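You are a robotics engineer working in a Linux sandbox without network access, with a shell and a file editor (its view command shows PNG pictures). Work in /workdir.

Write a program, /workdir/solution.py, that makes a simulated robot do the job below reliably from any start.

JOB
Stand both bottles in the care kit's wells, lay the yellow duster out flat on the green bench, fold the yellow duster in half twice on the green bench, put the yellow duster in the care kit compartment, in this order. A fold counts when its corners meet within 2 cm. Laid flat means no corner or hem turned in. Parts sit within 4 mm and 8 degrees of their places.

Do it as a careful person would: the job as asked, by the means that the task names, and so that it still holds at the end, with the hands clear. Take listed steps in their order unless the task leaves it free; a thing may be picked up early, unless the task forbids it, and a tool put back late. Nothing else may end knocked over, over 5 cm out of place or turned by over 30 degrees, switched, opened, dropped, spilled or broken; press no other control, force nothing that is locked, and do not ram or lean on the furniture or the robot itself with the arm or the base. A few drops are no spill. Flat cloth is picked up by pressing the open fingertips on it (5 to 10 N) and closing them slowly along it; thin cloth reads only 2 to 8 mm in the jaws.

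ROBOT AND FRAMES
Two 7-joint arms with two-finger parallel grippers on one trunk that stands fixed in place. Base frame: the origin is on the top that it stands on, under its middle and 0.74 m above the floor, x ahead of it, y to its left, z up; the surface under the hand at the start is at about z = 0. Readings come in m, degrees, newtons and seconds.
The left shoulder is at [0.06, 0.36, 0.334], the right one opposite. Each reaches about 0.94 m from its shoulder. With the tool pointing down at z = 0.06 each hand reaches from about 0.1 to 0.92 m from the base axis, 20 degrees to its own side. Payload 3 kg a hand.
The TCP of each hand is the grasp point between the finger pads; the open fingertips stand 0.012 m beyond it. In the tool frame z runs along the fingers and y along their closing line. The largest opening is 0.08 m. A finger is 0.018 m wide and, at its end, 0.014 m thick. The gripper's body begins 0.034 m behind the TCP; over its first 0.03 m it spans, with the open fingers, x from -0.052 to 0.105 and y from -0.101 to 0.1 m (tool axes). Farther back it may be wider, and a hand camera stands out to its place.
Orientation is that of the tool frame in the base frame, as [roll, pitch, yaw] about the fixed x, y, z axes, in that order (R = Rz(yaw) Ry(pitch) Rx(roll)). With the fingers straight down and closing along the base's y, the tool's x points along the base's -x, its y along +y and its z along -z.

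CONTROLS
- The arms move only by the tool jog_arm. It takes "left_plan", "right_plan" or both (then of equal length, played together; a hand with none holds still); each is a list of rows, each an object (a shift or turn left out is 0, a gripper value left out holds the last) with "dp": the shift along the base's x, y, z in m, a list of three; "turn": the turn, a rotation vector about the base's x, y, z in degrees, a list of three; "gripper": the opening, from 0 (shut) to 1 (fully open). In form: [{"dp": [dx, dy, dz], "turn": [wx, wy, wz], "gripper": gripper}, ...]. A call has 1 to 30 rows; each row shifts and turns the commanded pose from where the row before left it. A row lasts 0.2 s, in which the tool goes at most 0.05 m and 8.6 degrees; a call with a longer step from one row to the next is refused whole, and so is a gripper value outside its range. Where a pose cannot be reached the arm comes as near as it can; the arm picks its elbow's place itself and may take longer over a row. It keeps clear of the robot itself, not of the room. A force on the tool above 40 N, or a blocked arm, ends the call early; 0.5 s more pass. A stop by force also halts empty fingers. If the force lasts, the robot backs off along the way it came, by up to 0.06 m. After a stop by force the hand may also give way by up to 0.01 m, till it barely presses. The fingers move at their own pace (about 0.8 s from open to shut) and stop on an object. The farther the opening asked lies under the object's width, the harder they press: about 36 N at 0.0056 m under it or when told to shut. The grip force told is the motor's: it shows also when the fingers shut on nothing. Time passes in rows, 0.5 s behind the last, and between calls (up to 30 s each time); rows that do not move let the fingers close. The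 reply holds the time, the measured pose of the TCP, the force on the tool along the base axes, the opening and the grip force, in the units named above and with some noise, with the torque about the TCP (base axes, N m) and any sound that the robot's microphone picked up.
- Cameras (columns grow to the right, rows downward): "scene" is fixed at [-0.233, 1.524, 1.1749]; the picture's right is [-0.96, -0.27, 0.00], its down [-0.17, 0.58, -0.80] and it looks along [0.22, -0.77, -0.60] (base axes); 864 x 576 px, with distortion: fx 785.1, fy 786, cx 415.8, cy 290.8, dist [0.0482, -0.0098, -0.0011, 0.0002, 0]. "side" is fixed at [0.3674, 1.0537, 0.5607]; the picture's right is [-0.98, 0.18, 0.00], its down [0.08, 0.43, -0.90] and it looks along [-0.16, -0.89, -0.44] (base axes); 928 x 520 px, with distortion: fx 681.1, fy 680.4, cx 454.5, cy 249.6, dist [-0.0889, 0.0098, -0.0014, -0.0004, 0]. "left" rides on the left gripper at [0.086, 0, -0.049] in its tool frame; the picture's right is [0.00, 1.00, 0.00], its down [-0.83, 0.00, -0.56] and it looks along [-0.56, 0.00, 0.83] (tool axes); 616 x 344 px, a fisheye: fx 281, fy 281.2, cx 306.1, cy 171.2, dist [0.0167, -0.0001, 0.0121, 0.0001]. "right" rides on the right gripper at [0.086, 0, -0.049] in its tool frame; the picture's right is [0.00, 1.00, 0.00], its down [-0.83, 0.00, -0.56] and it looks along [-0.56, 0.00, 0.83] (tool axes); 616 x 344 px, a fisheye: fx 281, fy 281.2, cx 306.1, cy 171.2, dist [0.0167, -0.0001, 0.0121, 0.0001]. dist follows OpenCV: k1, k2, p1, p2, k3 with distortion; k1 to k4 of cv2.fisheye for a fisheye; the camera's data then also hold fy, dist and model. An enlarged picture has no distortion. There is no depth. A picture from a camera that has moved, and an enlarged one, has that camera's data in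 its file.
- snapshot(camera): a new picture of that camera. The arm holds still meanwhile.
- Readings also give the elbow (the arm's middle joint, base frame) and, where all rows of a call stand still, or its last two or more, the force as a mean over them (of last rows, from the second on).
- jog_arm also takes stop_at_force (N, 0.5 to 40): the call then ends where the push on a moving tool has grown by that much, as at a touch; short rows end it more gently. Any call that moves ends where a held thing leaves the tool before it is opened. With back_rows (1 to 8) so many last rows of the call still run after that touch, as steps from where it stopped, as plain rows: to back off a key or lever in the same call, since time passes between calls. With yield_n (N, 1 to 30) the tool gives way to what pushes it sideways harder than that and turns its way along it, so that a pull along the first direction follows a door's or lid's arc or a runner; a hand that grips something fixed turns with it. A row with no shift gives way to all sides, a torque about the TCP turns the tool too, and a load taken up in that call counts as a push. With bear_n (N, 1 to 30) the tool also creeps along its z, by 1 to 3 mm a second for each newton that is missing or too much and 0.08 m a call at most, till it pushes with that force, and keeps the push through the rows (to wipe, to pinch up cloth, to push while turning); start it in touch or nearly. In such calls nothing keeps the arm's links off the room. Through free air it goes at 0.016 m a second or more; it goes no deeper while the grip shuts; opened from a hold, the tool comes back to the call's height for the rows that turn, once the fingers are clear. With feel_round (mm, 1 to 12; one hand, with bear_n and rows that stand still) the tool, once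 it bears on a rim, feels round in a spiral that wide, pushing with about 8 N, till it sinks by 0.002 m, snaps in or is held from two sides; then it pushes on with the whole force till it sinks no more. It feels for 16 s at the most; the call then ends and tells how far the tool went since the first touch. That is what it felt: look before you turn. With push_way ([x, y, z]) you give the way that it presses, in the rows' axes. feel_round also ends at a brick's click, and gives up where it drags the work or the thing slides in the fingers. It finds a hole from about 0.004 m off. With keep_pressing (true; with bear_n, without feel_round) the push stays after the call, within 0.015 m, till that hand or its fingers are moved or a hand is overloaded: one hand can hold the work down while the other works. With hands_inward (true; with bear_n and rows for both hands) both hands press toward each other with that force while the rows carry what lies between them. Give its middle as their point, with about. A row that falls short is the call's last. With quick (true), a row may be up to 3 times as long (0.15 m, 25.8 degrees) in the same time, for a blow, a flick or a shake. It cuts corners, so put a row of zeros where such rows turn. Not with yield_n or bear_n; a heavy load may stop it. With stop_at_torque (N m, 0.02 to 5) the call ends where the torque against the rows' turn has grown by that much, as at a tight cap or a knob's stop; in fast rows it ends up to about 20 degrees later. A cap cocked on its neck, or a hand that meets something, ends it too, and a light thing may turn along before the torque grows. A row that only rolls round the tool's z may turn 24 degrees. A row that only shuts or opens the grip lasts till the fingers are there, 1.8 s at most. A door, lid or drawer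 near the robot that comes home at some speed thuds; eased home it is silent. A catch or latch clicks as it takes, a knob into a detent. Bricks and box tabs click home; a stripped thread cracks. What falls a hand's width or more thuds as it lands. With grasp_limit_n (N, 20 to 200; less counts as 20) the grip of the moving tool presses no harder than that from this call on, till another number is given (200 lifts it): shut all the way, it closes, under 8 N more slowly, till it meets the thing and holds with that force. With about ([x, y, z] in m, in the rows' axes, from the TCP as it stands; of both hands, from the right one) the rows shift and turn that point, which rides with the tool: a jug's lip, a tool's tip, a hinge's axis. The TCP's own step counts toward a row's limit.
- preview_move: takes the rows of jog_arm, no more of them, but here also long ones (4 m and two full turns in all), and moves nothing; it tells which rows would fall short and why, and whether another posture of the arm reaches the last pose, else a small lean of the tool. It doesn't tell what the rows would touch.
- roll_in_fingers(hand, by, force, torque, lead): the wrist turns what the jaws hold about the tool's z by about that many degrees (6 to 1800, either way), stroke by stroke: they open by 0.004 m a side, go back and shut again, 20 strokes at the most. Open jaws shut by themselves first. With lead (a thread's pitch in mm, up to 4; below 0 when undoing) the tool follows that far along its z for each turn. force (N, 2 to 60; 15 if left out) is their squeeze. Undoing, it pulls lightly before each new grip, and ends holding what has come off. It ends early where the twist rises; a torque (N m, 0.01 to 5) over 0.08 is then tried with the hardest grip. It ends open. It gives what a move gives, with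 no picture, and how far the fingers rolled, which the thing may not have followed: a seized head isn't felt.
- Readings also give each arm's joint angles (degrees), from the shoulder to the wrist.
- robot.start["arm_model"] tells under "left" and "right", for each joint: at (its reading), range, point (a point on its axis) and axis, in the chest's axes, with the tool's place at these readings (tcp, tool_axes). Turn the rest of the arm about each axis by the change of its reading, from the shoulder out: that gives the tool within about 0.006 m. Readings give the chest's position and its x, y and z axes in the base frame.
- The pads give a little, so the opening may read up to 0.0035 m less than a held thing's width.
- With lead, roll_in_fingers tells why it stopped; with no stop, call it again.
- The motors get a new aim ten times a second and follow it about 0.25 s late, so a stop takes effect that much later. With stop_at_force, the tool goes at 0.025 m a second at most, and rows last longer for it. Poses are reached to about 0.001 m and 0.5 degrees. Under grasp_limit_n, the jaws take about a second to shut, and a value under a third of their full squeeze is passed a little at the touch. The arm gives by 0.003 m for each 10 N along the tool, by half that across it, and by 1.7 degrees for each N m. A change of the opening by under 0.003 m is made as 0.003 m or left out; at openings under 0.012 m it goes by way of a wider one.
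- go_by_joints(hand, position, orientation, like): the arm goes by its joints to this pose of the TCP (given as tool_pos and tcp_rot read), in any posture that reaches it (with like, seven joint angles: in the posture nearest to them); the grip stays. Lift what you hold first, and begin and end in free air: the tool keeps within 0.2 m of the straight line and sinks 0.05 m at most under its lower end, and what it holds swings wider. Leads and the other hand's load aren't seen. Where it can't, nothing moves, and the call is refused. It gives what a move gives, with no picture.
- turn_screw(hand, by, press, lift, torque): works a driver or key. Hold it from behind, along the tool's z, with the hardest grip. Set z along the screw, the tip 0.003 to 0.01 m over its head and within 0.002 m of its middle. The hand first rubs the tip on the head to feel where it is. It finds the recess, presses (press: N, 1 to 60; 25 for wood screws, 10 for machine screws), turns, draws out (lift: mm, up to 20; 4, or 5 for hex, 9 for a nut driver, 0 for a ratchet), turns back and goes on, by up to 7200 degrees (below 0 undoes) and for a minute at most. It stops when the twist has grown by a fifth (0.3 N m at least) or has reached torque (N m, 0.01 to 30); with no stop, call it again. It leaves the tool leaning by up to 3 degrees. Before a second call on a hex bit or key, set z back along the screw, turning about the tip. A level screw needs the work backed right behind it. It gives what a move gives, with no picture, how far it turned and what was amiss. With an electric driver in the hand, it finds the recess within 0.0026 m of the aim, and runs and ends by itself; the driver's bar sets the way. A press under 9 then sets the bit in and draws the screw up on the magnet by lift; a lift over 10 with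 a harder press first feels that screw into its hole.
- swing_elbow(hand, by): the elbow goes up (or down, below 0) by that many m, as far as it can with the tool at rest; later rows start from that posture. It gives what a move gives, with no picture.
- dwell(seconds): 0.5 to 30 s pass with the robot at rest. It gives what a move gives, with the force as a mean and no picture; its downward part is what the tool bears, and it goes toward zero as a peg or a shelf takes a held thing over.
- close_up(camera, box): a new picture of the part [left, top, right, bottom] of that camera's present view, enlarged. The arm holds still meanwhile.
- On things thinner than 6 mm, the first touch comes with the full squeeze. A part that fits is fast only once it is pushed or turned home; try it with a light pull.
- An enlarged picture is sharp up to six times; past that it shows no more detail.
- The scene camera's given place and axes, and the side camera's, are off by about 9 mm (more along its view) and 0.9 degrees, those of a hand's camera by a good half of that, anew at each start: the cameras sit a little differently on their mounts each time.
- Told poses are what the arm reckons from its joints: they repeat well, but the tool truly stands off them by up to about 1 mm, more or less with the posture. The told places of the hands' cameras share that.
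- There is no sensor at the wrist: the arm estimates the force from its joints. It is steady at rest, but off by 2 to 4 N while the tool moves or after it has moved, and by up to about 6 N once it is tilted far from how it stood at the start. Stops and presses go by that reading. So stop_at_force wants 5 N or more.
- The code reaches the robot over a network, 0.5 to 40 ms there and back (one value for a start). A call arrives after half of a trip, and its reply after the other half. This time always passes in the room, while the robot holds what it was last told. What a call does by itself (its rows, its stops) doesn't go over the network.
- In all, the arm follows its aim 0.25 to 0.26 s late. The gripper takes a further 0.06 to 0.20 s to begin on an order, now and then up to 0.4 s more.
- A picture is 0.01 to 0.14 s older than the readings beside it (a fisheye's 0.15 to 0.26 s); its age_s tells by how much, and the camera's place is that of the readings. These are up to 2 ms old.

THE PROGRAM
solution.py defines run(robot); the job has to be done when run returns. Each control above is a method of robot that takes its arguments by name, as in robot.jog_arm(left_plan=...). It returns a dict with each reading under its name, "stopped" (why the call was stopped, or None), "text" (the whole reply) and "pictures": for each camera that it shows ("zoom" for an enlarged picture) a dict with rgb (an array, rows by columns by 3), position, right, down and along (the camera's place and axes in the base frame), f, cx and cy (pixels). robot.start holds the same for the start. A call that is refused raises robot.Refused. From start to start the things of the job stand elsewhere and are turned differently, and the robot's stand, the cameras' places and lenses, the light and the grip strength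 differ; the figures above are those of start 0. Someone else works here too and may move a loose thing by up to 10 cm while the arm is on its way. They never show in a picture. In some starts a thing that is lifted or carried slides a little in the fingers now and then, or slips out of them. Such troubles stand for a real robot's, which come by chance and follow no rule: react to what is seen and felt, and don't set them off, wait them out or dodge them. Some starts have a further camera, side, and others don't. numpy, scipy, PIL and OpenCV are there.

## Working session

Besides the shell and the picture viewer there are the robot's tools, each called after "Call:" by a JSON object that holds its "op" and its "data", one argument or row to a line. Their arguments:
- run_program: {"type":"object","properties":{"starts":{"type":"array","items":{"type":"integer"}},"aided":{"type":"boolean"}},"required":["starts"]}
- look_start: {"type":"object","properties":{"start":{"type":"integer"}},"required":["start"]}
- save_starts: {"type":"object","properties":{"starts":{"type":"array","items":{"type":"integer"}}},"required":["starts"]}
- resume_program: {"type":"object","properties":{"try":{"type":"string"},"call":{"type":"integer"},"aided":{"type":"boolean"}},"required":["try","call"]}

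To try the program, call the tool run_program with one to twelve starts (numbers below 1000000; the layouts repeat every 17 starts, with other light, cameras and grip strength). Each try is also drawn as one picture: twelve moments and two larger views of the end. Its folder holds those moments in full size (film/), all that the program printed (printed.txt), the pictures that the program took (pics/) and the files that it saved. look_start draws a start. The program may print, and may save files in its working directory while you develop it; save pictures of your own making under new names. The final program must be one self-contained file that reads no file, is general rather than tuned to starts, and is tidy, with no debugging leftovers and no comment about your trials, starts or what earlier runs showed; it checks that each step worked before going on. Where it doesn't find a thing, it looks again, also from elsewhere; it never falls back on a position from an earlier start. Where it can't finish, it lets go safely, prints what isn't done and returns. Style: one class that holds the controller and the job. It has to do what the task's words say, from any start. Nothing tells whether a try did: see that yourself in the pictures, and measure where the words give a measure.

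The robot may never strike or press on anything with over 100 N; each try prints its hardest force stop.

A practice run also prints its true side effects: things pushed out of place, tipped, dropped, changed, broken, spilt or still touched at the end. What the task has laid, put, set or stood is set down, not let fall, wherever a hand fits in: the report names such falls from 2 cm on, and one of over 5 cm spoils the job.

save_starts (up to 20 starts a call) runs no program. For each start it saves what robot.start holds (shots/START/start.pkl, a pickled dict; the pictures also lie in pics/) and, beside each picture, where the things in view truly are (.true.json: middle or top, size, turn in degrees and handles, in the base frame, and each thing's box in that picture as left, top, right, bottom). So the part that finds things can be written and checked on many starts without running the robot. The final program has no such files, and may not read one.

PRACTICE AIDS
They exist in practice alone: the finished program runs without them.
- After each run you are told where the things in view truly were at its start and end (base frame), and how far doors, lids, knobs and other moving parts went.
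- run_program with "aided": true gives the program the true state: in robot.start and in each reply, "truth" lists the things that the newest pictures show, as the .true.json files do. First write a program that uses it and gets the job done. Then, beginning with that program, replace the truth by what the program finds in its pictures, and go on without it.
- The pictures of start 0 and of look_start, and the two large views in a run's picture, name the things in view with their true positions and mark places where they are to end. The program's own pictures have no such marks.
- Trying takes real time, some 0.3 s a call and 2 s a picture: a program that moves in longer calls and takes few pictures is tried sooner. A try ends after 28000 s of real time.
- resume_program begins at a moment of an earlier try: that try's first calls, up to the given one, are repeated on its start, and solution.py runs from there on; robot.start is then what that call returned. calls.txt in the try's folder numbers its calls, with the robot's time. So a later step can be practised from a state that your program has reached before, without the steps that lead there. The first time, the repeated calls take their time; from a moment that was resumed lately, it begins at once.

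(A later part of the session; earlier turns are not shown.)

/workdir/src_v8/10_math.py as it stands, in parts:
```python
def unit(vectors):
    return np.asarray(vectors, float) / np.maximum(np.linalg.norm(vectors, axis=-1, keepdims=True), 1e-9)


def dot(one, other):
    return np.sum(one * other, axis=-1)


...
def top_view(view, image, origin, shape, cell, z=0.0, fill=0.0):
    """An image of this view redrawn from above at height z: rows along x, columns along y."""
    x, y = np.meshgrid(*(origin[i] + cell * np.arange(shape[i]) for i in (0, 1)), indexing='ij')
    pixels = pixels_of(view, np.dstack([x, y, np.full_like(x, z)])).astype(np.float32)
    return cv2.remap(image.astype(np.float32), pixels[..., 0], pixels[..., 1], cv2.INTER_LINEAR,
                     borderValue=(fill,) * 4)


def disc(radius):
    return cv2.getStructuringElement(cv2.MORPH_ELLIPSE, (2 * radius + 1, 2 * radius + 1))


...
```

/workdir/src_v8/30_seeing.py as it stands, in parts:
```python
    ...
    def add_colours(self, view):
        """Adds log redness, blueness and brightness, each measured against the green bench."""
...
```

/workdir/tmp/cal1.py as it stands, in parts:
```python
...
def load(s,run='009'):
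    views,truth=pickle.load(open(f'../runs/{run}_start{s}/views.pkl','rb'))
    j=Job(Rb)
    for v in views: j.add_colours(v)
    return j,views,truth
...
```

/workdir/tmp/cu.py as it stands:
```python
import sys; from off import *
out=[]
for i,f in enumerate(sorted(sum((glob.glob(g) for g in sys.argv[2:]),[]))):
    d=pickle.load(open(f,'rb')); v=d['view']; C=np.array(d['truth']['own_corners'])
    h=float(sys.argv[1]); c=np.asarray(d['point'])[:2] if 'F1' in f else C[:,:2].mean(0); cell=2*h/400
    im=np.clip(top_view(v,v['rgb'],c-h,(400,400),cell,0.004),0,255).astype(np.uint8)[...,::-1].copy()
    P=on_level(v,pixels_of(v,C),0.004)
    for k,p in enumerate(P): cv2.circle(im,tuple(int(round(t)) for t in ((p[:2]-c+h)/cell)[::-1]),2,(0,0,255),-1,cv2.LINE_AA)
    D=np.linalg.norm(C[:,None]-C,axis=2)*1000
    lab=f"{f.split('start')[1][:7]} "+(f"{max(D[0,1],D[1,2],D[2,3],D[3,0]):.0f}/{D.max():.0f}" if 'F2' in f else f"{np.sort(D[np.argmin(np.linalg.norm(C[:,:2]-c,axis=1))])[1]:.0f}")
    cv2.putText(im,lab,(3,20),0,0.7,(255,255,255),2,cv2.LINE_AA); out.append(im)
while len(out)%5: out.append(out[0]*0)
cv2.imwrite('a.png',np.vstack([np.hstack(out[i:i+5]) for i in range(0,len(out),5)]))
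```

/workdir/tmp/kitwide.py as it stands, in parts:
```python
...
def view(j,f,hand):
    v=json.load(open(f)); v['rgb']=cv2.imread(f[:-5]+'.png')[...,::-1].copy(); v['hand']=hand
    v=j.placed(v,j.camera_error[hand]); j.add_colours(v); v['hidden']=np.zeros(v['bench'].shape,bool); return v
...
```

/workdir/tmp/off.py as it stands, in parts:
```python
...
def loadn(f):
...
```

```bash
cd /workdir; for s in runs/076_start* runs/075_start*; do grep -E "flat\?|RES note .* fold1|RESULT F1" $s/log.txt | grep -B1 -A1 "fold1" | grep -v "^--" | grep -v fold1 | cut -c1-150 | paste - - | sed "s#^#${s: -3} #" | sed 's/RES RESULT F1  d01 d23 d12 d30 d02 d13//' ; done
```

```text
204 flat? 1.04 [0.315 0.317 0.313 0.317] 0.001801542729679425 [0.001 0.002 0.001 0.003] 0.034832805	 [314. 318.   9.   2. 318. 314.] [0.162 0.32 ] 0.97
205 flat? 1.0 [0.317 0.316 0.317 0.316] 0.003957904765784766 [0.002 0.002 0.006 0.003] 0.045561045	 [ 12.  21. 319. 316. 310. 324.] [0.161 0.323] 0.93
205 flat? 1.08 [0.313 0.314 0.314 0.316] 0.004840864969152875 [0.001 0.003 0.002 0.002] 0.07067281	 [318. 318.   5.  19. 323. 313.] [0.163 0.322] 0.95
206 flat? 1.08 [0.315 0.316 0.315 0.318] 0.002998829951712793 [0.002 0.002 0.002 0.003] 0.037605107	 [ 15.  20. 312. 314. 326. 300.] [0.161 0.325] 0.96
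207 flat? 1.08 [0.314 0.318 0.319 0.32 ] 0.003561380539150098 [0.002 0.003 0.001 0.003] 0.044463366	 [  6.   7. 317. 314. 320. 311.] [0.164 0.326] 0.95
209 flat? 1.08 [0.315 0.313 0.309 0.315] 0.0037157373211104037 [0.001 0.003 0.002 0.004] 0.046767324	 [ 18.  27. 315. 318. 331. 301.] [0.16  0.329] 0.95
211 flat? 1.08 [0.314 0.316 0.313 0.311] 0.004495097610184397 [0.005 0.001 0.005 0.001] 0.099140614	 [ 28.   7. 282. 310. 308. 284.] [0.162 0.321] 0.95
212 flat? 1.04 [0.312 0.315 0.309 0.314] 0.004633039059826748 [0.002 0.003 0.005 0.001] 0.06550151	 [316. 308.   5.   9. 316. 308.] [0.163 0.323] 0.97
213 flat? 1.0 [0.313 0.318 0.314 0.312] 0.00248362472272337 [0.002 0.002 0.003 0.002] 0.054022014	 [  3.   6. 317. 314. 319. 312.] [0.162 0.321] 0.97
215 flat? 1.08 [0.314 0.316 0.315 0.316] 0.0023920616878786724 [0.002 0.001 0.003 0.003] 0.03017655	 [ 38.  60. 278. 290. 284. 291.] [0.069 0.322] 0.81
218 flat? 1.3600000000000003 [0.314 0.315 0.315 0.315] 0.002835295942939508 [0.    0.002 0.004 0.003] 0.037578613	 [  6.   2. 316. 318. 319. 315.] [0.16 0.32] 0.98
219 flat? 1.12 [0.317 0.317 0.317 0.314] 0.0019407099957156051 [0.002 0.001 0.003 0.001] 0.048110873	 [ 10.   2. 312. 316. 316. 312.] [0.162 0.319] 0.97
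220 flat? 1.08 [0.316 0.311 0.317 0.314] 0.0036331336791152586 [0.001 0.006 0.003 0.003] 0.04924792	 [313. 316.  33.  16. 331. 298.] [0.168 0.333] 0.92
220 flat? 1.08 [0.316 0.316 0.316 0.314] 0.0020422723658158727 [0.001 0.002 0.003 0.002] 0.059708625	 [317. 314.   3.  11. 319. 312.] [0.162 0.323] 0.97
```

```bash
cd /workdir/tmp; python3 fc2.py 2>&1 | cut -c1-200; cat f2c.py
```

```text
F1 5 073.105/n10 [5. 4.] [0. 0.] [163. 322.] 0.971 [320. 160. 318. 158.] 2.4 0.05
F1 6 076.218/n29 [6. 2.] [0. 0.] [160. 320.] 0.976 [317. 159. 318. 157.] 8.8 0.5
F1 6 073.108/n10 [4. 6.] [0. 0.] [162. 321.] 0.96 [158. 319. 158. 317.] 4.4 0.06
F1 6 074.13/n01 [6. 5.] [1000.    0.] [162. 324.] 0.971 [320. 159. 318. 161.] 3.7 0.06
F1 6 075.13/n01 [6. 5.] [0. 0.] [163. 323.] 0.971 [320. 159. 320. 161.] 3.0 0.07
F1 6 073.100/n15 [3. 6.] [4. 8.] [162. 322.] 0.95 [320. 160. 316. 155.] 4.1 0.05
F1 6 076.213/n12 [3. 6.] [   0. 1000.] [162. 321.] 0.974 [158. 318. 161. 319.] 3.0 0.05
F1 7 076.207/n12 [6. 7.] [6. 0.] [164. 326.] 0.95 [158. 324. 161. 321.] 4.1 0.04
F1 7 073.106/n23 [7. 5.] [0. 0.] [161. 321.] 0.966 [157. 317. 159. 318.] 3.2 0.06
F1 8 073.110/n12 [8. 5.] [0. 0.] [161. 322.] 0.973 [156. 318. 160. 318.] 3.0 0.07
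F1 9 076.204/n15 [2. 9.] [0. 0.] [162. 320.] 0.969 [319. 159. 318. 158.] 2.8 0.06
F1 9 076.212/n07 [9. 5.] [0. 0.] [163. 323.] 0.965 [322. 158. 319. 157.] 3.9 0.04
F1 10 076.219/n19 [10.  2.] [0. 0.] [162. 319.] 0.974 [317. 158. 317. 160.] 2.1 0.05
F1 10 073.109/n20 [ 3. 10.] [4. 0.] [163. 323.] 0.96 [158. 318. 159. 319.] 3.0 0.04
F1 11 076.220/n29 [11.  3.] [0. 4.] [162. 323.] 0.968 [159. 319. 158. 318.] 2.6 0.04
F1 13 073.104/n11 [ 4. 13.] [0. 0.] [162. 322.] 0.974 [319. 160. 319. 160.] 5.3 0.17
F1 14 073.101/n13 [ 7. 14.] [0. 0.] [160. 318.] 0.967 [315. 157. 315. 154.] 3.7 0.27
F1 19 076.205/n19 [19.  5.] [18.  0.] [163. 322.] 0.954 [319. 159. 316. 154.] 3.6 0.07
F1 20 076.206/n17 [15. 20.] [17. 23.] [161. 325.] 0.96 [324. 157. 320. 158.] 10.3 0.5
F1 21 076.205/n07 [12. 21.] [11.  0.] [161. 323.] 0.934 [152. 320. 159. 311.] 5.4 0.53
F1 23 073.107/n11 [23.  9.] [ 9. 59.] [161. 323.] 0.965 [322. 159. 319. 156.] 6.9 0.13
F1 25 073.110/n28 [25.  8.] [0. 0.] [160. 318.] 0.942 [150. 316. 153. 310.] 7.3 0.34
F1 26 073.102/n14 [26. 10.] [62.  0.] [161. 329.] 0.938 [157. 324. 154. 316.] 7.6 0.14
F1 27 073.106/n07 [15. 27.] [ 4. 35.] [163. 330.] 0.936 [157. 327. 156. 319.] 11.9 0.56
F1 27 076.209/n16 [18. 27.] [ 0. 30.] [160. 329.] 0.946 [325. 157. 318. 155.] 9.8 0.47
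F1 28 076.211/n15 [28.  7.] [0. 0.] [162. 321.] 0.955 [317. 160. 316. 158.] 7.3 0.09
F1 33 076.220/n16 [16. 33.] [ 0. 31.] [168. 333.] 0.922 [323. 160. 328. 165.] 14.6 0.73
F2 13 073.104/n15 F2 13 0 [38. 46.  0.  0.] [164. 165.] 0.938 0.257 12.3
F2 14 073.104/n17 F2 14 1000 [   0.   12. 1000.   27.] [164. 165.] 0.946 0.259 12.2
F2 14 076.207/n16 F2 14 14 [   0. 1000.    0.   14.] [165. 166.] 0.936 0.259 9.4
F2 14 073.110/n16 F2 12 0 [0. 0. 0. 0.] [160. 161.] 0.954 0.248 2.6
F2 15 076.207/n14 F2 14 12 [ 0. 12.  0.  0.] [163. 166.] 0.938 0.257 8.9
F2 15 075.13/n03 F2 15 17 [16. 17.  0.  0.] [164. 169.] 0.945 0.263 8.6
F2 16 073.109/n26 F2 16 0 [0. 0. 0. 0.] [161. 164.] 0.917 0.244 4.7
F2 16 075.13/n05 F2 16 0 [0. 0. 0. 0.] [165. 169.] 0.943 0.266 6.0
F2 16 073.109/n24 F2 16 0 [  11.    0. 1000.    0.] [162. 163.] 0.915 0.243 4.8
F2 16 073.106/n29 F2 16 15 [ 0.  4. 15.  6.] [161. 167.] 0.941 0.255 5.1
F2 17 073.106/n31 F2 17 1000 [  37.    4. 1000.    0.] [166. 168.] 0.794 0.223 15.9
F2 17 073.106/n27 F2 17 0 [0. 0. 0. 0.] [162. 164.] 0.939 0.251 3.8
F2 17 075.13/n07 IN 13 0 [17. 18.  0. 28.] [168. 178.] 0.827 0.249 11.8
F2 18 073.101/n18 F2 17 0 [0. 0. 0. 6.] [164. 166.] 0.944 0.258 4.7
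F2 18 073.101/n19 F2 16 13 [13.  0.  0. 18.] [163. 169.] 0.942 0.26 5.6
F2 18 074.13/n03 F2 15 0 [0. 0. 0. 0.] [162. 163.] 0.966 0.257 2.3
F2 18 073.104/n14 F2 18 0 [18.  0.  0.  0.] [165. 165.] 0.944 0.26 10.7
F2 20 073.109/n23 F2 19 0 [0. 0. 0. 6.] [148. 165.] 0.952 0.235 3.1
F2 23 073.110/n15 F2 20 0 [0. 0. 0. 0.] [159. 161.] 0.977 0.252 2.9
F2 23 076.219/n25 IN 22 22 [11. 47.  0. 22.] [160. 172.] 0.823 0.229 26.9
F2 23 073.101/n16 F2 23 52 [52.  0.  0.  0.] [162. 162.] 0.966 0.256 4.0
F2 24 073.107/n19 F2 24 0 [ 0. 78.  0.  0.] [161. 166.] 0.932 0.251 3.8
F2 25 073.108/n18 F2 25 0 [ 0.  0.  0. 53.] [162. 164.] 0.954 0.255 2.9
F2 25 076.219/n21 F2 22 21 [  21.   12. 1000.   10.] [162. 162.] 0.929 0.245 8.0
F2 25 073.106/n33 F2 25 0 [83.  0.  0.  0.] [163. 169.] 0.835 0.233 18.3
F2 25 076.218/n31 F2 17 16 [16. 16. 74.  0.] [161. 172.] 0.901 0.251 13.4
F2 25 076.218/n37 IN 20 19 [  40. 1000.   19.    0.] [145. 173.] 0.896 0.226 12.8
F2 25 076.218/n35 IN 18 50 [16. 25. 50.  0.] [145. 181.] 0.853 0.226 14.7
F2 25 073.107/n18 F2 25 0 [0. 9. 0. 0.] [161. 171.] 0.923 0.256 5.3
F2 26 076.219/n23 F2 21 18 [  12. 1000.   30.   18.] [161. 162.] 0.931 0.245 8.0
F2 26 073.108/n17 F2 26 6 [0. 6. 4. 0.] [163. 165.] 0.949 0.258 4.4
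F2 26 073.108/n15 F2 26 0 [0. 0. 0. 0.] [161. 166.] 0.957 0.259 3.3
F2 27 073.101/n17 F2 27 0 [ 0.  0.  0. 11.] [162. 167.] 0.939 0.256 4.5
F2 27 073.107/n17 F2 27 0 [ 0. 12.  0.  0.] [161. 170.] 0.929 0.256 4.1
F2 30 076.205/n09 F2 30 23 [  16.   23.    0. 1000.] [161. 166.] 0.929 0.249 8.1
F2 30 073.108/n13 F2 30 0 [0. 0. 0. 0.] [160. 168.] 0.959 0.26 3.7
F2 30 076.212/n09 F2 18 18 [18.  0.  0.  0.] [163. 174.] 0.936 0.266 8.5
F2 31 076.206/n19 F2 28 33 [  21.   33. 1000.    0.] [163. 172.] 0.932 0.264 5.7
F2 32 076.220/n31 F2 24 21 [27. 21.  0.  0.] [172. 173.] 0.921 0.277 14.2
F2 32 073.107/n16 F2 32 0 [0. 0. 0. 0.] [162. 171.] 0.932 0.259 5.5
F2 34 073.100/n20 F2 34 0 [   0. 1000. 1000.   24.] [162. 163.] 0.948 0.252 4.4
F2 35 073.100/n22 F2 35 14 [14.  0.  0. 22.] [162. 164.] 0.95 0.254 4.9
F2 35 073.104/n19 F2 35 55 [ 6. 49. 55. 45.] [167. 184.] 0.865 0.268 8.2
F2 35 073.109/n28 F2 32 0 [ 0.  0. 41.  0.] [168. 180.] 0.926 0.282 5.6
F2 35 073.100/n19 F2 35 10 [10.  0.  0.  0.] [161. 162.] 0.951 0.25 3.5
F2 37 073.100/n18 F2 37 0 [ 0. 19.  0.  0.] [161. 162.] 0.957 0.251 4.1
F2 39 076.204/n17 F2 39 36 [ 0.  0.  0. 36.] [170. 173.] 0.868 0.257 13.2
F2 43 073.106/n26 F2 43 0 [0. 0. 0. 0.] [160. 160.] 0.973 0.251 3.3
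F2 55 076.213/n14 F2 55 65 [ 0.  0.  0. 65.] [174. 174.] 0.861 0.263 12.9
F2 56 073.106/n15 F2 50 0 [   0.    0. 1000.   68.] [157. 173.] 0.828 0.226 19.7
F2 57 073.106/n13 F2 53 0 [ 0.  0.  0. 20.] [156. 174.] 0.86 0.234 14.3
F2 58 073.110/n18 F2 58 74 [ 0. 37. 74. 43.] [147. 148.] 0.727 0.159 18.6
F2 58 073.106/n12 F2 52 0 [ 0.  0.  0. 42.] [159. 173.] 0.912 0.253 11.5
F2 59 073.106/n10 F2 55 0 [50.  0.  0.  0.] [163. 174.] 0.883 0.252 16.7
F2 59 073.106/n11 F2 54 0 [   0.   55. 1000.   52.] [163. 174.] 0.889 0.253 15.3
F2 65 073.106/n09 F2 65 0 [44.  0.  0.  0.] [163. 173.] 0.914 0.26 12.2
F2 66 076.205/n21 F2 50 64 [ 0. 64.  0.  0.] [176. 184.] 0.86 0.28 22.8
F2 71 073.109/n22 F2 71 63 [ 6. 63. 78.  0.] [144. 176.] 0.905 0.232 12.8
F2 72 073.104/n13 F2 71 69 [ 0.  0. 73. 69.] [142. 174.] 0.898 0.224 10.0
F2 73 073.110/n33 F2 73 67 [ 0. 67.  0.  0.] [163. 163.] 0.858 0.229 12.1
F2 74 073.110/n34 F2 74 0 [0. 0. 0. 0.] [161. 164.] 0.721 0.191 36.1
F2 76 073.100/n17 F2 73 0 [ 0.  0. 30.  0.] [161. 168.] 0.955 0.26 4.7
F2 77 073.110/n32 F2 77 0 [0. 0. 0. 0.] [163. 164.] 0.927 0.251 6.4
F2 82 073.110/n14 F2 82 0 [0. 0. 0. 0.] [159. 161.] 0.978 0.252 2.5
F2 84 073.110/n31 F2 83 0 [0. 0. 0. 0.] [163. 164.] 0.927 0.249 6.8
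F2 85 073.110/n30 F2 84 0 [0. 0. 0. 0.] [165. 168.] 0.914 0.255 6.4
F2 90 073.108/n12 F2 90 0 [73.  0.  0.  0.] [165. 172.] 0.927 0.265 5.0
F2 94 073.106/n25 F2 93 8 [ 0.  8. 61.  0.] [159. 164.] 0.96 0.251 3.7
F2 98 073.101/n15 F2 98 0 [ 0.  0.  0. 72.] [159. 161.] 0.961 0.248 11.3
F2 107 073.105/n18 F2 107 26 [ 0.  0. 12. 26.] [169. 172.] 0.929 0.271 7.3
F2 108 073.105/n17 F2 108 26 [ 0.  0.  0. 26.] [170. 173.] 0.919 0.274 8.2
F2 108 073.105/n16 F2 108 27 [ 0.  4.  9. 27.] [170. 174.] 0.919 0.273 8.5
F2 109 073.105/n15 F2 109 31 [ 0.  0. 14. 31.] [170. 173.] 0.919 0.274 8.8
F2 110 073.105/n14 F2 110 28 [ 0.  0. 10. 28.] [169. 174.] 0.932 0.275 7.9
F2 111 073.105/n13 F2 111 0 [ 0.  0. 10.  0.] [170. 175.] 0.917 0.276 9.9
F2 112 073.107/n14 F2 112 0 [0. 0. 0. 0.] [161. 169.] 0.937 0.257 5.3
F2 119 073.107/n15 F2 118 0 [ 0. 12.  0.  0.] [162. 169.] 0.936 0.259 4.6
F2 128 073.105/n12 F2 128 61 [ 0.  0.  0. 61.] [171. 176.] 0.909 0.275 8.9
F2 138 073.102/n21 F2 138 0 [13.  0.  0.  0.] [163. 164.] 0.941 0.252 4.7
F2 146 073.107/n13 F2 146 0 [ 0.  0.  0. 43.] [162. 172.] 0.931 0.261 7.4
F2 153 073.102/n22 F2 153 0 [17.  0.  0.  0.] [162. 164.] 0.929 0.249 5.6
F2 160 073.102/n17 F2 158 0 [0. 0. 0. 0.] [163. 163.] 0.934 0.251 5.1
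F2 166 073.102/n16 F2 159 0 [51.  0.  0.  0.] [158. 164.] 0.947 0.248 5.1
F2 166 073.102/n19 F2 166 0 [14.  0.  0.  0.] [164. 164.] 0.94 0.253 4.7
F2 169 073.102/n20 F2 169 0 [14.  0.  0.  0.] [162. 164.] 0.932 0.249 4.4
F2 170 073.102/n18 F2 170 0 [14.  0.  0.  0.] [163. 163.] 0.926 0.249 5.5
import glob,pickle,re,numpy as np,sys
np.set_printoptions(precision=0,suppress=True,linewidth=200)
for d in sorted(sum((glob.glob(g) for g in sys.argv[1:]),[])):
    land=np.array([1,0]),np.array([0.45,0])
    for l in open(d+'/log.txt'):
        if l.startswith('RES landing'):
            v=[float(x) for x in re.findall(r'-?\d+\.?\d*',l)]; land=np.array(v[1:3]),np.array(v[3:5])
        if l.startswith('RES note') and l.split()[3]=='fold2':
            n=int(l.split()[2])
            try: A,B=(np.array(pickle.load(open(f'{d}/n{k:02d}.pkl','rb'))['truth']['own_corners']) for k in (n,n+1))
            except Exception: continue
            fw,end=land; side=np.array([-fw[1],fw[0]])
            mid=A.mean(0)
            print(d[-12:], n)
            for i in np.lexsort((A[:,2],A[:,0]>mid[0])):
                print('    ',i,'front' if A[i,0]>mid[0] else 'rear ', 'before',(A[i]-[mid[0],mid[1],0])*1000,'after',np.array([(B[i,:2]-end)@fw,(B[i,:2]-end)@side,B[i,2]])*1000)
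```

```bash
cd /workdir/tmp; ls ../runs/*/c*F2.pkl | tr '\n' ' '; python3 cu.py 0.045 '../runs/076_start20[456]/c*F2.pkl' '../runs/076_start207/c1[46]_F2.pkl' '../runs/076_start21*/c*F2.pkl' '../runs/076_start22*/c*F2.pkl' '../runs/075*/c*F2.pkl'
```

```text
../runs/075_start13/c03_F2.pkl ../runs/075_start13/c05_F2.pkl ../runs/075_start13/c07_F2.pkl ../runs/076_start204/c17_F2.pkl ../runs/076_start205/c09_F2.pkl ../runs/076_start205/c21_F2.pkl ../runs/076_start206/c19_F2.pkl ../runs/076_start207/c14_F2.pkl ../runs/076_start207/c16_F2.pkl ../runs/076_start207/c18_F2.pkl ../runs/076_start207/c20_F2.pkl ../runs/076_start207/c22_F2.pkl ../runs/076_start207/c24_F2.pkl ../runs/076_start207/c26_F2.pkl ../runs/076_start207/c28_F2.pkl ../runs/076_start207/c30_F2.pkl ../runs/076_start212/c09_F2.pkl ../runs/076_start213/c14_F2.pkl ../runs/076_start218/c31_F2.pkl ../runs/076_start218/c33_F2.pkl ../runs/076_start218/c35_F2.pkl ../runs/076_start218/c37_F2.pkl ../runs/076_start219/c21_F2.pkl ../runs/076_start219/c23_F2.pkl ../runs/076_start219/c25_F2.pkl ../runs/076_start220/c31_F2.pkl 
```

View /workdir/tmp/a.png

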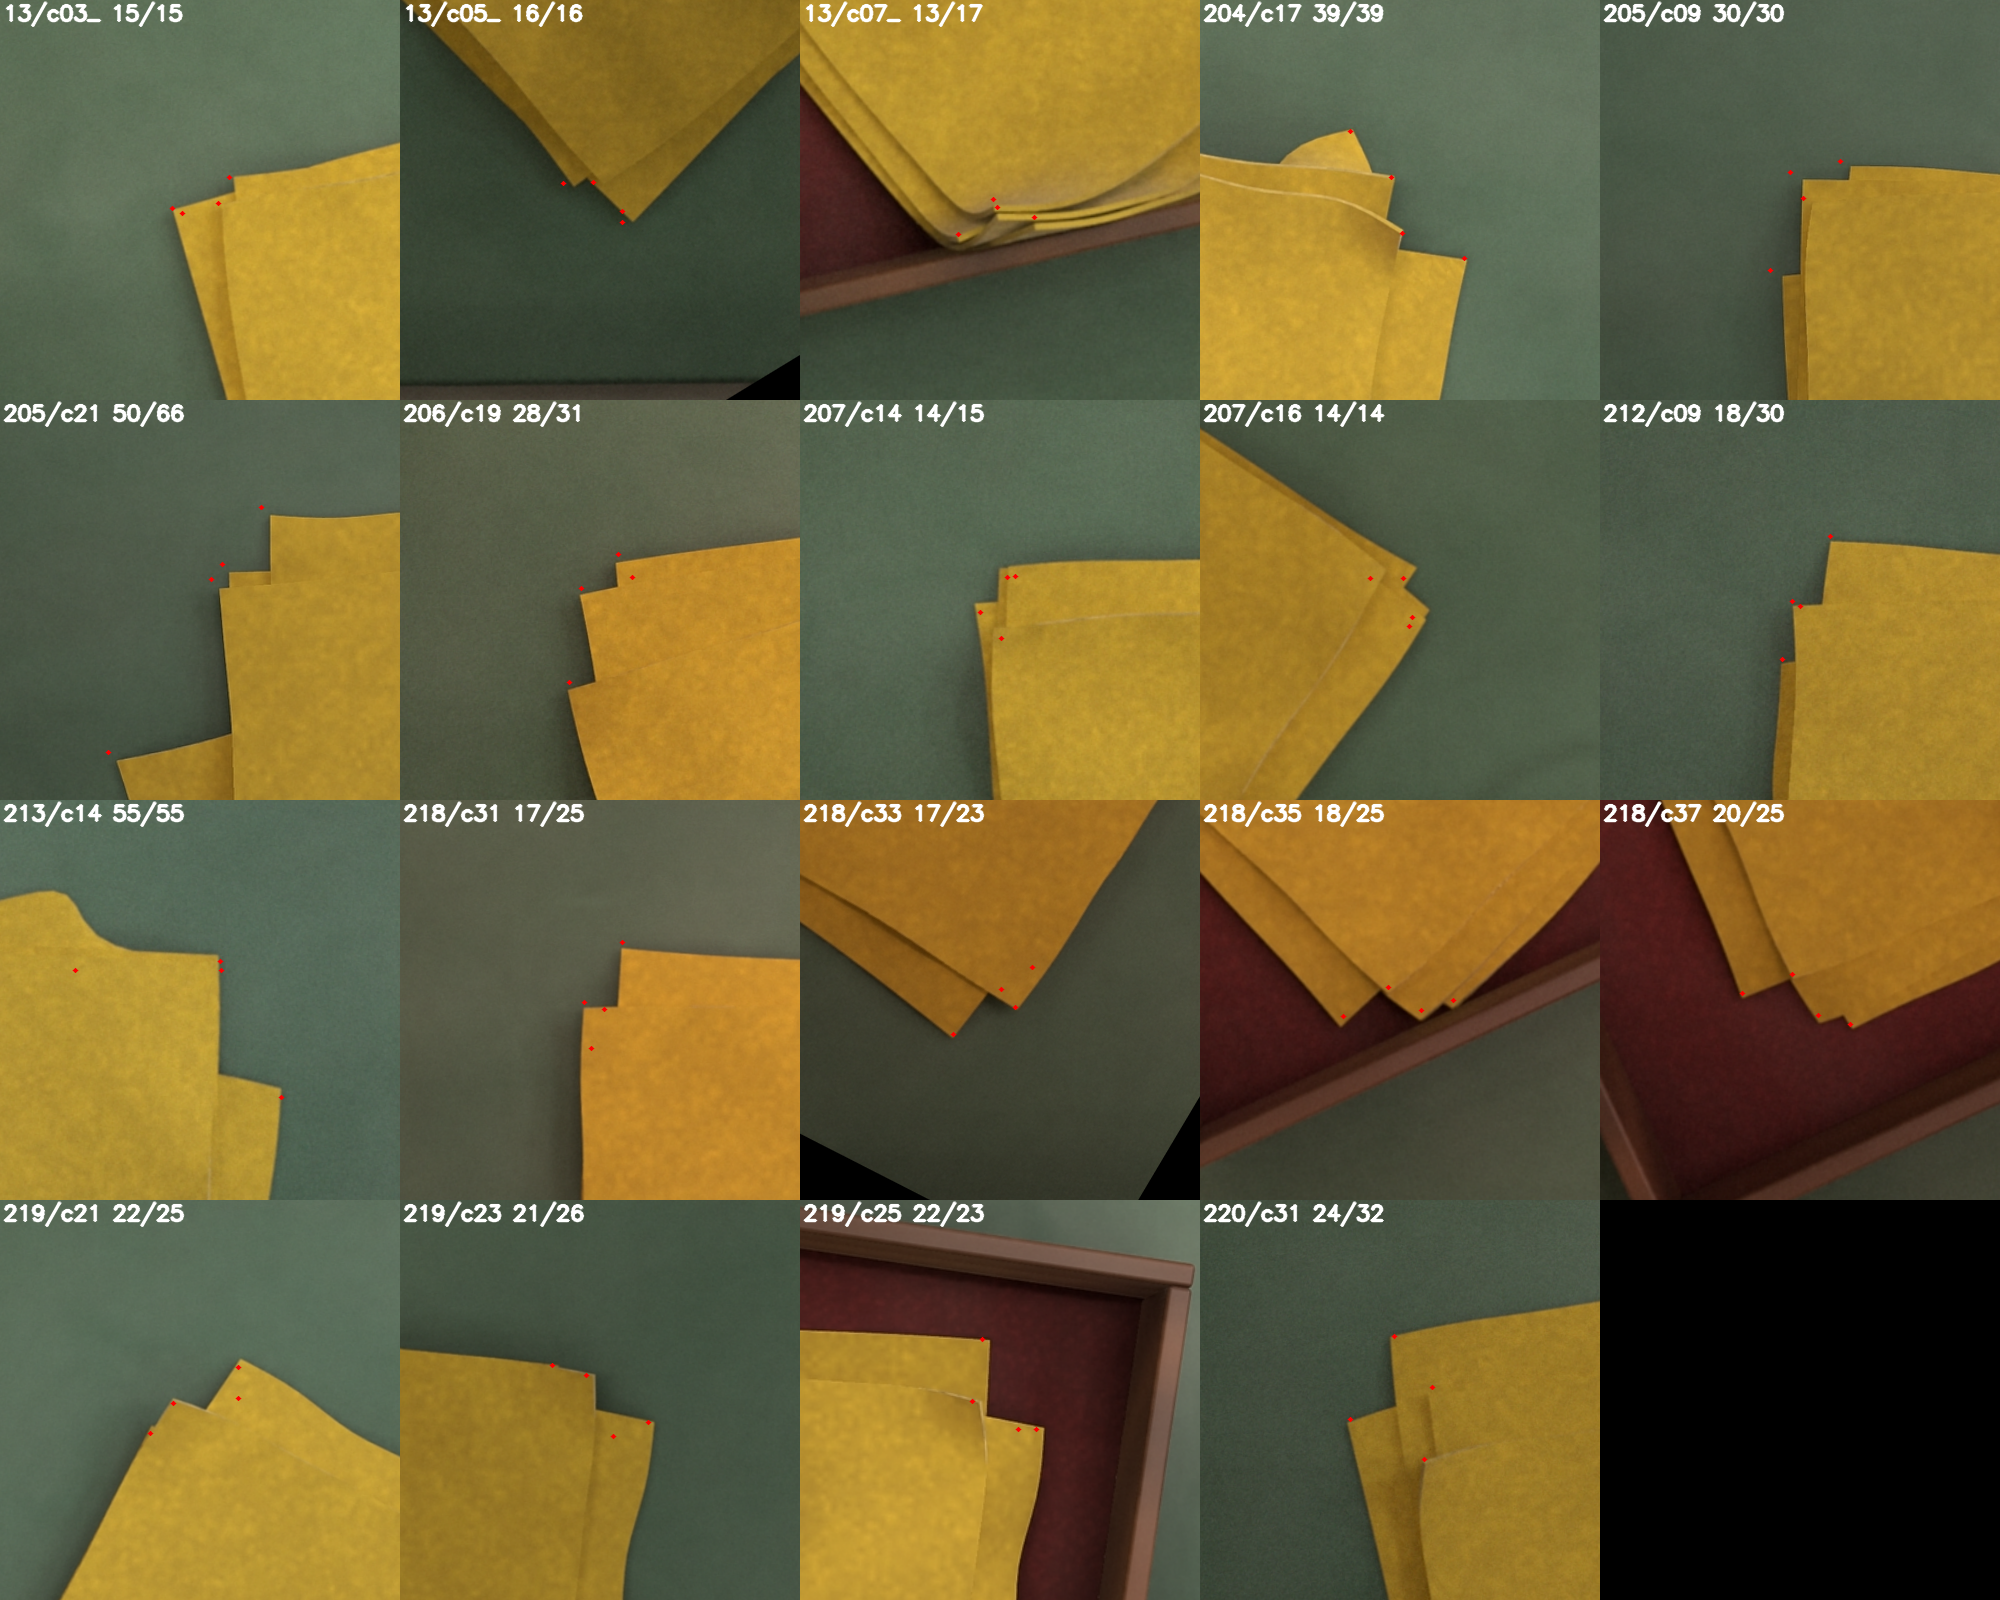

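```bash
cd /workdir/tmp; cat > gap.py <<'E'
import sys; from off import *
def spread_at(view, point):
    count, cell = 400, 0.0003
    origin = point - count * cell / 2
    mask = (top_view(view, view['yellow'], origin, (count, count), cell, 0.003) > 0.5).astype(np.uint8)
    outlines = cv2.findContours(cv2.morphologyEx(mask, cv2.MORPH_OPEN, disc(1)), cv2.RETR_EXTERNAL, cv2.CHAIN_APPROX_NONE)[0]
    if not outlines: return 1, []
    corners = cv2.approxPolyDP(max(outlines, key=len), EPS, True)[:, 0, ::-1]
    corners = origin + cell * corners
    before, after = corners - np.roll(corners, 1, axis=0), np.roll(corners, -1, axis=0) - corners
    turns = np.degrees(np.arctan2(dot(before[:, ::-1] * [-1, 1], after), dot(before, after)))
    tips = corners[(turns > 40) & (np.linalg.norm(corners - point, axis=1) < 0.05)]
    return (np.linalg.norm(tips[:, None] - tips, axis=2).max() if len(tips) else 1), tips
EPS=2.2
for f in sorted(glob.glob('../runs/07*/c*F2.pkl'))+sorted(glob.glob('../runs/07*/c*F1?.pkl')):
    d=pickle.load(open(f,'rb')); v=d['view']; C=np.array(d['truth']['own_corners'])
    j,du,_=loadn(f.rsplit('/',1)[0]+'/n'+f.rsplit('/',1)[1][1:3]+'.pkl')
    j.add_colours(v)
    c=min(du['frame'],key=lambda p:np.linalg.norm(p-d['point'][:2])); c=c+0.015*unit(du['middle']-c)
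    D=np.linalg.norm(C[:,None]-C,axis=2)*1000
    t=D.max() if 'F2' in f else np.sort(D[np.argmin(np.linalg.norm(C[:,:2]-c,axis=1))])[1]
    g,tips=spread_at(v,c)
    print(f[12:],round(t),'seen',round(g*1000,1),len(tips),(du['size']*1000).round(),round(du['fill'],3),round(du['area'],3),'wav',round(du['waviness']*1000,1),'rel',round(du['relief'],2),(du['missing']*1000).round())
E
python3 gap.py
```

```text
start13/c03_F2.pkl 15 seen 16.4 2 [164. 169.] 0.945 0.263 wav 8.6 rel 0.4 [11.  4.  3.  5.]
start13/c05_F2.pkl 16 seen 0.0 1 [165. 169.] 0.943 0.266 wav 6.0 rel 0.71 [5. 8. 4. 5.]
start13/c07_F2.pkl 17 seen 1000 0 [168. 178.] 0.827 0.249 wav 11.8 rel 0.8 [ 4. 13. 16.  1.]
start204/c17_F2.pkl 39 seen 39.5 4 [170. 173.] 0.868 0.257 wav 13.2 rel 0.47 [ 7.  5.  6. 16.]
start205/c09_F2.pkl 30 seen 29.6 3 [161. 166.] 0.929 0.249 wav 8.1 rel 0.6 [ 9.  6.  3. 11.]
start205/c21_F2.pkl 66 seen 65.3 4 [176. 184.] 0.86 0.28 wav 22.8 rel 0.12 [3. 4. 2. 6.]
start206/c19_F2.pkl 31 seen 31.1 3 [163. 172.] 0.932 0.264 wav 5.7 rel 0.37 [2. 8. 5. 4.]
start207/c14_F2.pkl 15 seen 9.7 2 [163. 166.] 0.938 0.257 wav 8.9 rel 0.46 [ 6.  6.  5. 12.]
start207/c16_F2.pkl 14 seen 9.8 2 [165. 166.] 0.936 0.259 wav 9.4 rel 0.39 [ 4. 13.  6.  6.]
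start207/c18_F2.pkl 15 seen 9.9 2 [166. 166.] 0.935 0.259 wav 9.3 rel 0.41 [ 5. 13.  7.  6.]
start207/c20_F2.pkl 14 seen 9.0 2 [165. 166.] 0.939 0.259 wav 9.6 rel 0.43 [ 5. 14.  6.  6.]
start207/c22_F2.pkl 15 seen 9.0 2 [165. 166.] 0.938 0.26 wav 10.2 rel 0.41 [ 4. 14.  6.  6.]
start207/c24_F2.pkl 15 seen 10.6 3 [165. 166.] 0.939 0.26 wav 10.1 rel 0.41 [ 4. 13.  6.  5.]
start207/c26_F2.pkl 14 seen 8.7 2 [166. 166.] 0.938 0.26 wav 9.7 rel 0.44 [ 4. 14.  6.  6.]
start207/c28_F2.pkl 15 seen 9.0 2 [165. 166.] 0.941 0.259 wav 10.2 rel 0.4 [ 3. 14.  6.  5.]
start207/c30_F2.pkl 15 seen 8.7 2 [165. 166.] 0.942 0.259 wav 9.4 rel 0.4 [ 4. 13.  6.  6.]
start212/c09_F2.pkl 30 seen 29.4 3 [163. 174.] 0.936 0.266 wav 8.5 rel 0.45 [10.  1.  0.  3.]
start213/c14_F2.pkl 55 seen 65.2 3 [174. 174.] 0.861 0.263 wav 12.9 rel 0.27 [2. 6. 5. 4.]
start218/c31_F2.pkl 25 seen 15.9 2 [161. 172.] 0.901 0.251 wav 13.4 rel 0.45 [9. 9. 2. 4.]
start218/c33_F2.pkl 23 seen 14.6 2 [163. 170.] 0.911 0.254 wav 8.0 rel 0.54 [ 4.  9. 10.  2.]
start218/c35_F2.pkl 25 seen 30.7 4 [145. 181.] 0.853 0.226 wav 14.7 rel 0.88 [ 1.  6. 11.  3.]
start218/c37_F2.pkl 25 seen 25.3 3 [145. 173.] 0.896 0.226 wav 12.8 rel 0.71 [ 1.  9. 14.  4.]
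start219/c21_F2.pkl 25 seen 17.9 2 [162. 162.] 0.929 0.245 wav 8.0 rel 0.44 [10.  3. 10.  6.]
start219/c23_F2.pkl 26 seen 17.3 2 [161. 162.] 0.931 0.245 wav 8.0 rel 0.51 [3. 9. 4. 9.]
start219/c25_F2.pkl 23 seen 23.5 3 [160. 172.] 0.823 0.229 wav 26.9 rel 0.77 [ 4.  4.  5. 12.]
start220/c31_F2.pkl 32 seen 20.7 2 [172. 173.] 0.921 0.277 wav 14.2 rel 0.39 [15. 11.  1.  3.]
start204/c15_F10.pkl 2 seen 0.0 1 [162. 320.] 0.969 0.508 wav 2.8 rel 0.06 [1. 1. 3. 2.]
start204/c15_F11.pkl 9 seen 0.0 1 [162. 320.] 0.969 0.508 wav 2.8 rel 0.06 [1. 1. 3. 2.]
start205/c07_F10.pkl 12 seen 10.8 3 [161. 323.] 0.934 0.491 wav 5.4 rel 0.53 [7. 4. 7. 2.]
start205/c07_F11.pkl 21 seen 20.7 2 [161. 323.] 0.934 0.491 wav 5.4 rel 0.53 [7. 4. 7. 2.]
start205/c19_F10.pkl 5 seen 0.0 1 [163. 322.] 0.954 0.505 wav 3.6 rel 0.07 [4. 2. 3. 2.]
start205/c19_F11.pkl 19 seen 18.0 2 [163. 322.] 0.954 0.505 wav 3.6 rel 0.07 [4. 2. 3. 2.]
start206/c17_F10.pkl 20 seen 21.8 2 [161. 325.] 0.96 0.508 wav 10.3 rel 0.5 [ 5. 12.  5.  1.]
start206/c17_F11.pkl 15 seen 14.9 2 [161. 325.] 0.96 0.508 wav 10.3 rel 0.5 [ 5. 12.  5.  1.]
start207/c12_F10.pkl 7 seen 7.7 3 [164. 326.] 0.95 0.514 wav 4.1 rel 0.04 [1. 6. 1. 0.]
start207/c12_F11.pkl 6 seen 0.0 1 [164. 326.] 0.95 0.514 wav 4.1 rel 0.04 [1. 6. 1. 0.]
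start209/c16_F10.pkl 27 seen 27.4 2 [160. 329.] 0.946 0.5 wav 9.8 rel 0.47 [ 6. 10.  6. 10.]
start209/c16_F11.pkl 18 seen 16.4 2 [160. 329.] 0.946 0.5 wav 9.8 rel 0.47 [ 6. 10.  6. 10.]
start211/c15_F10.pkl 7 seen 0.0 1 [162. 321.] 0.955 0.501 wav 7.3 rel 0.09 [ 1.  1. 10.  2.]
start211/c15_F11.pkl 28 seen 0.0 1 [162. 321.] 0.955 0.501 wav 7.3 rel 0.09 [ 1.  1. 10.  2.]
start212/c07_F10.pkl 5 seen 0.0 1 [163. 323.] 0.965 0.51 wav 3.9 rel 0.04 [5. 4. 0. 1.]
start212/c07_F11.pkl 9 seen 9.2 2 [163. 323.] 0.965 0.51 wav 3.9 rel 0.04 [5. 4. 0. 1.]
start213/c12_F10.pkl 3 seen 0.0 1 [162. 321.] 0.974 0.511 wav 3.0 rel 0.05 [4. 2. 3. 3.]
start213/c12_F11.pkl 6 seen 6.2 2 [162. 321.] 0.974 0.511 wav 3.0 rel 0.05 [4. 2. 3. 3.]
start218/c29_F10.pkl 2 seen 0.0 1 [160. 320.] 0.976 0.504 wav 8.8 rel 0.5 [ 3.  4.  3. 12.]
start218/c29_F11.pkl 6 seen 0.0 1 [160. 320.] 0.976 0.504 wav 8.8 rel 0.5 [ 3.  4.  3. 12.]
start219/c19_F10.pkl 10 seen 4.8 2 [162. 319.] 0.974 0.507 wav 2.1 rel 0.05 [3. 2. 1. 1.]
start219/c19_F11.pkl 2 seen 0.0 1 [162. 319.] 0.974 0.507 wav 2.1 rel 0.05 [3. 2. 1. 1.]
start220/c16_F10.pkl 33 seen 34.3 3 [168. 333.] 0.922 0.521 wav 14.6 rel 0.73 [ 6.  2.  2. 15.]
start220/c16_F11.pkl 16 seen 0.0 1 [168. 333.] 0.922 0.521 wav 14.6 rel 0.73 [ 6.  2.  2. 15.]
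start220/c29_F10.pkl 11 seen 5.2 2 [162. 323.] 0.968 0.508 wav 2.6 rel 0.04 [0. 4. 3. 3.]
start220/c29_F11.pkl 3 seen 0.0 1 [162. 323.] 0.968 0.508 wav 2.6 rel 0.04 [0. 4. 3. 3.]
```

```bash
cd /workdir; for s in runs/076_start*; do echo "${s: -3} failed=$(grep -c 'travel failed' $s/log.txt) refused=$(grep -c 'RES refused' $s/log.txt) preview=$(grep -c 'RES preview' $s/log.txt) pinches=$(grep -c 'RES pinch' $s/log.txt) retry=$(grep -c 'RES pinch [12]' $s/log.txt)"; done; awk '/RES note 20 wipe/,/RES note 21/' runs/076_start213/log.txt | grep -vE "^  #|truth|swing" | cut -c1-260 | head -40; grep -h "RES refused" runs/076_start*/log.txt | cut -c13-130 | sed 's/[-0-9.]\+/N/g' | sort | uniq -c | sort -rn | head
```

```text
204 failed=1 refused=5 preview=0 pinches=23 retry=6
205 failed=4 refused=22 preview=0 pinches=17 retry=1
206 failed=0 refused=1 preview=0 pinches=19 retry=2
207 failed=0 refused=0 preview=32 pinches=14 retry=2
209 failed=0 refused=2 preview=0 pinches=17 retry=2
211 failed=1 refused=9 preview=0 pinches=23 retry=9
212 failed=0 refused=0 preview=0 pinches=20 retry=7
213 failed=2 refused=11 preview=0 pinches=15 retry=0
215 failed=1 refused=7 preview=0 pinches=22 retry=8
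218 failed=0 refused=1 preview=0 pinches=19 retry=2
219 failed=0 refused=0 preview=0 pinches=15 retry=3
220 failed=1 refused=6 preview=0 pinches=21 retry=3
RES note 20 wipe 0.8 0.923 0.93 call 369 rt 1924
touch {'left': np.float64(0.0023)}
flat? 1.0 [0.312 0.314 0.298 0.298] 0.008204171087158926 [0.011 0.002 0.002 0.003] 0.14735618
  merits 0 [np.float64(2.7), np.float64(2.7), np.float64(2.4), np.float64(2.6)] [-0.1 -0.7  0.1  1.8  0.1]
  option 31.0 1 {'left': array([  0.578,   0.166,   0.014, -90.602, -10.   ,   0.   ,   0.044]), 'right': array([  0.567,  -0.127,   0.014,  85.039, -30.   ,   0.   ,   0.044])}
  option 31.0 1 {'right': array([  0.567,  -0.127,   0.014,  85.039, -30.   ,   0.   ,   0.044]), 'left': array([  0.578,   0.166,   0.014, -90.602, -10.   ,   0.   ,   0.044])}
  option 13.9 4 {'right': array([  0.601,   0.141,   0.014,  -1.703, -20.   ,   0.   ,   0.044]), 'left': array([ 0.322,  0.144,  0.014,  3.644, 20.   ,  0.   ,  0.044])}
RES refused it found no way there; nothing moved right [  0.601   0.141   0.1    -1.703 -20.      0.      0.044] [ 44.149  44.704  -0.     91.102 -26.867  32.89   67.125] [12.7, 2.2, 14.1, 120.9, -0.8, 57.1, 27.8]
RES refused it found no way there; nothing moved right [  0.601   0.141   0.1    -1.703 -20.      0.      0.044] [ 44.149  44.704  -0.     91.102 -26.867  32.89   67.125] [35.0, 17.0, 0.9, 100.5, -0.3, 62.6, 37.2]
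RES refused it found no way there; nothing moved right [  0.601   0.141   0.1    -1.703 -20.      0.      0.044] [ 44.149  44.704  -0.     91.102 -26.867  32.89   67.125] [34.8, 14.6, 1.2, 95.0, -0.3, 70.5, 37.3]
RES refused it found no way there; nothing moved left [ 0.322  0.144  0.1    3.644 20.     0.     0.044] [ 35.767   1.865   0.    156.031  19.944  39.541  22.038] [26.0, -26.7, -3.6, 157.9, 7.7, 67.2, 22.4]
RES refused it found no way there; nothing moved left [ 0.322  0.144  0.1    3.644 20.     0.     0.044] [ 35.767   1.865   0.    156.031  19.944  39.541  22.038] [21.3, -32.1, 0.6, 152.5, 8.9, 78.1, 22.1]
RES travel failed {'left': array([ 0.322,  0.144,  0.064,  3.644, 20.   ,  0.   ,  0.044]), 'right': array([  0.601,   0.141,   0.064,  -1.703, -20.   ,   0.   ,   0.044])}
  option 14.2 3 {'right': array([  0.601,   0.141,   0.014,  -1.703, -20.   ,   0.   ,   0.044]), 'left': array([ 0.322,  0.144,  0.014,  3.644, 20.   ,  0.   ,  0.044])}
  option 13.7 4 {'left': array([ 0.322,  0.144,  0.014,  3.644, 20.   ,  0.   ,  0.044]), 'right': array([  0.601,   0.141,   0.014,  -1.703, -20.   ,   0.   ,   0.044])}
RES refused it found no way there; nothing moved left [ 0.322  0.144  0.1    3.644 20.     0.     0.044] [ 35.752   1.856   0.    156.042  19.938  39.541  22.028] [21.3, -32.1, 0.6, 152.5, 8.9, 78.1, 22.1]
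RES refused it found no way there; nothing moved left [ 0.322  0.144  0.1    3.644 20.     0.     0.044] [ 35.752   1.856   0.    156.042  19.938  39.541  22.028] [32.5, -41.3, 1.4, 161.0, 0.8, 60.3, 36.6]
RES refused it found no way there; nothing moved right [  0.601   0.141   0.1    -1.703 -20.      0.      0.044] [ 44.141  44.691  -0.     91.127 -26.874  32.877  67.126] [42.3, 37.5, 0.8, 68.7, -0.6, 73.8, 44.8]
RES refused it found no way there; nothing moved left [ 0.322  0.144  0.1    3.644 20.     0.     0.044] [ 35.752   1.856   0.    156.042  19.938  39.541  22.028] [26.7, -26.8, -4.6, 158.0, 7.5, 67.0, 22.8]
RES refused it found no way there; nothing moved right [  0.601   0.141   0.1    -1.703 -20.      0.      0.044] [ 44.141  44.691  -0.     91.127 -26.874  32.877  67.126] [-0.8, -16.3, -0.5, 141.4, -0.1, 54.9, 0.5]
RES travel failed {'left': array([ 0.322,  0.144,  0.064,  3.644, 20.   ,  0.   ,  0.044]), 'right': array([  0.601,   0.141,   0.064,  -1.703, -20.   ,   0.   ,   0.044])}
  option 14.1 3 {'left': array([ 0.322,  0.144,  0.014,  3.644, 20.   ,  0.   ,  0.044]), 'right': array([  0.601,   0.141,   0.014,  -1.703, -20.   ,   0.   ,   0.044])}
  option 2.4 0 {'left': array([   0.598,    0.161,    0.014, -101.166,  -20.   ,    0.   ,    0.05 ])}
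  preview every row is in reach
RES note 21 hang 2.4 0.946 0.96 call 397 rt 2000
     20 it found no way there; nothing moved right [  N   N    N   N  N      N      N] [ N  N 
      5 it found no way there; nothing moved right [  N   N   N    N N      N      N] [ N  N 
      5 it found no way there; nothing moved left [ N  N  N    N N     N     N] [ N   N   N    
      5 it found no way there; nothing moved left [  N   N   N   N  N      N      N ] [ N  N   
      3 it found no way there; nothing moved right [ N  N  N    N N     N     N] [ N  N   N   
      3 it found no way there; nothing moved right [  N  N   N   N  N      N      N ] [ N  N 
      3 it found no way there; nothing moved right [  N   N   N   N N      N      N] [ N  N 
      3 it found no way there; nothing moved right [  N   N   N   N   N      N      N] [  N   N
      3 it found no way there; nothing moved left [  N  N   N    N N      N      N] [ N  N  
      2 it found no way there; nothing moved left [ N  N  N   N N     N     N] [ N N  N 
```

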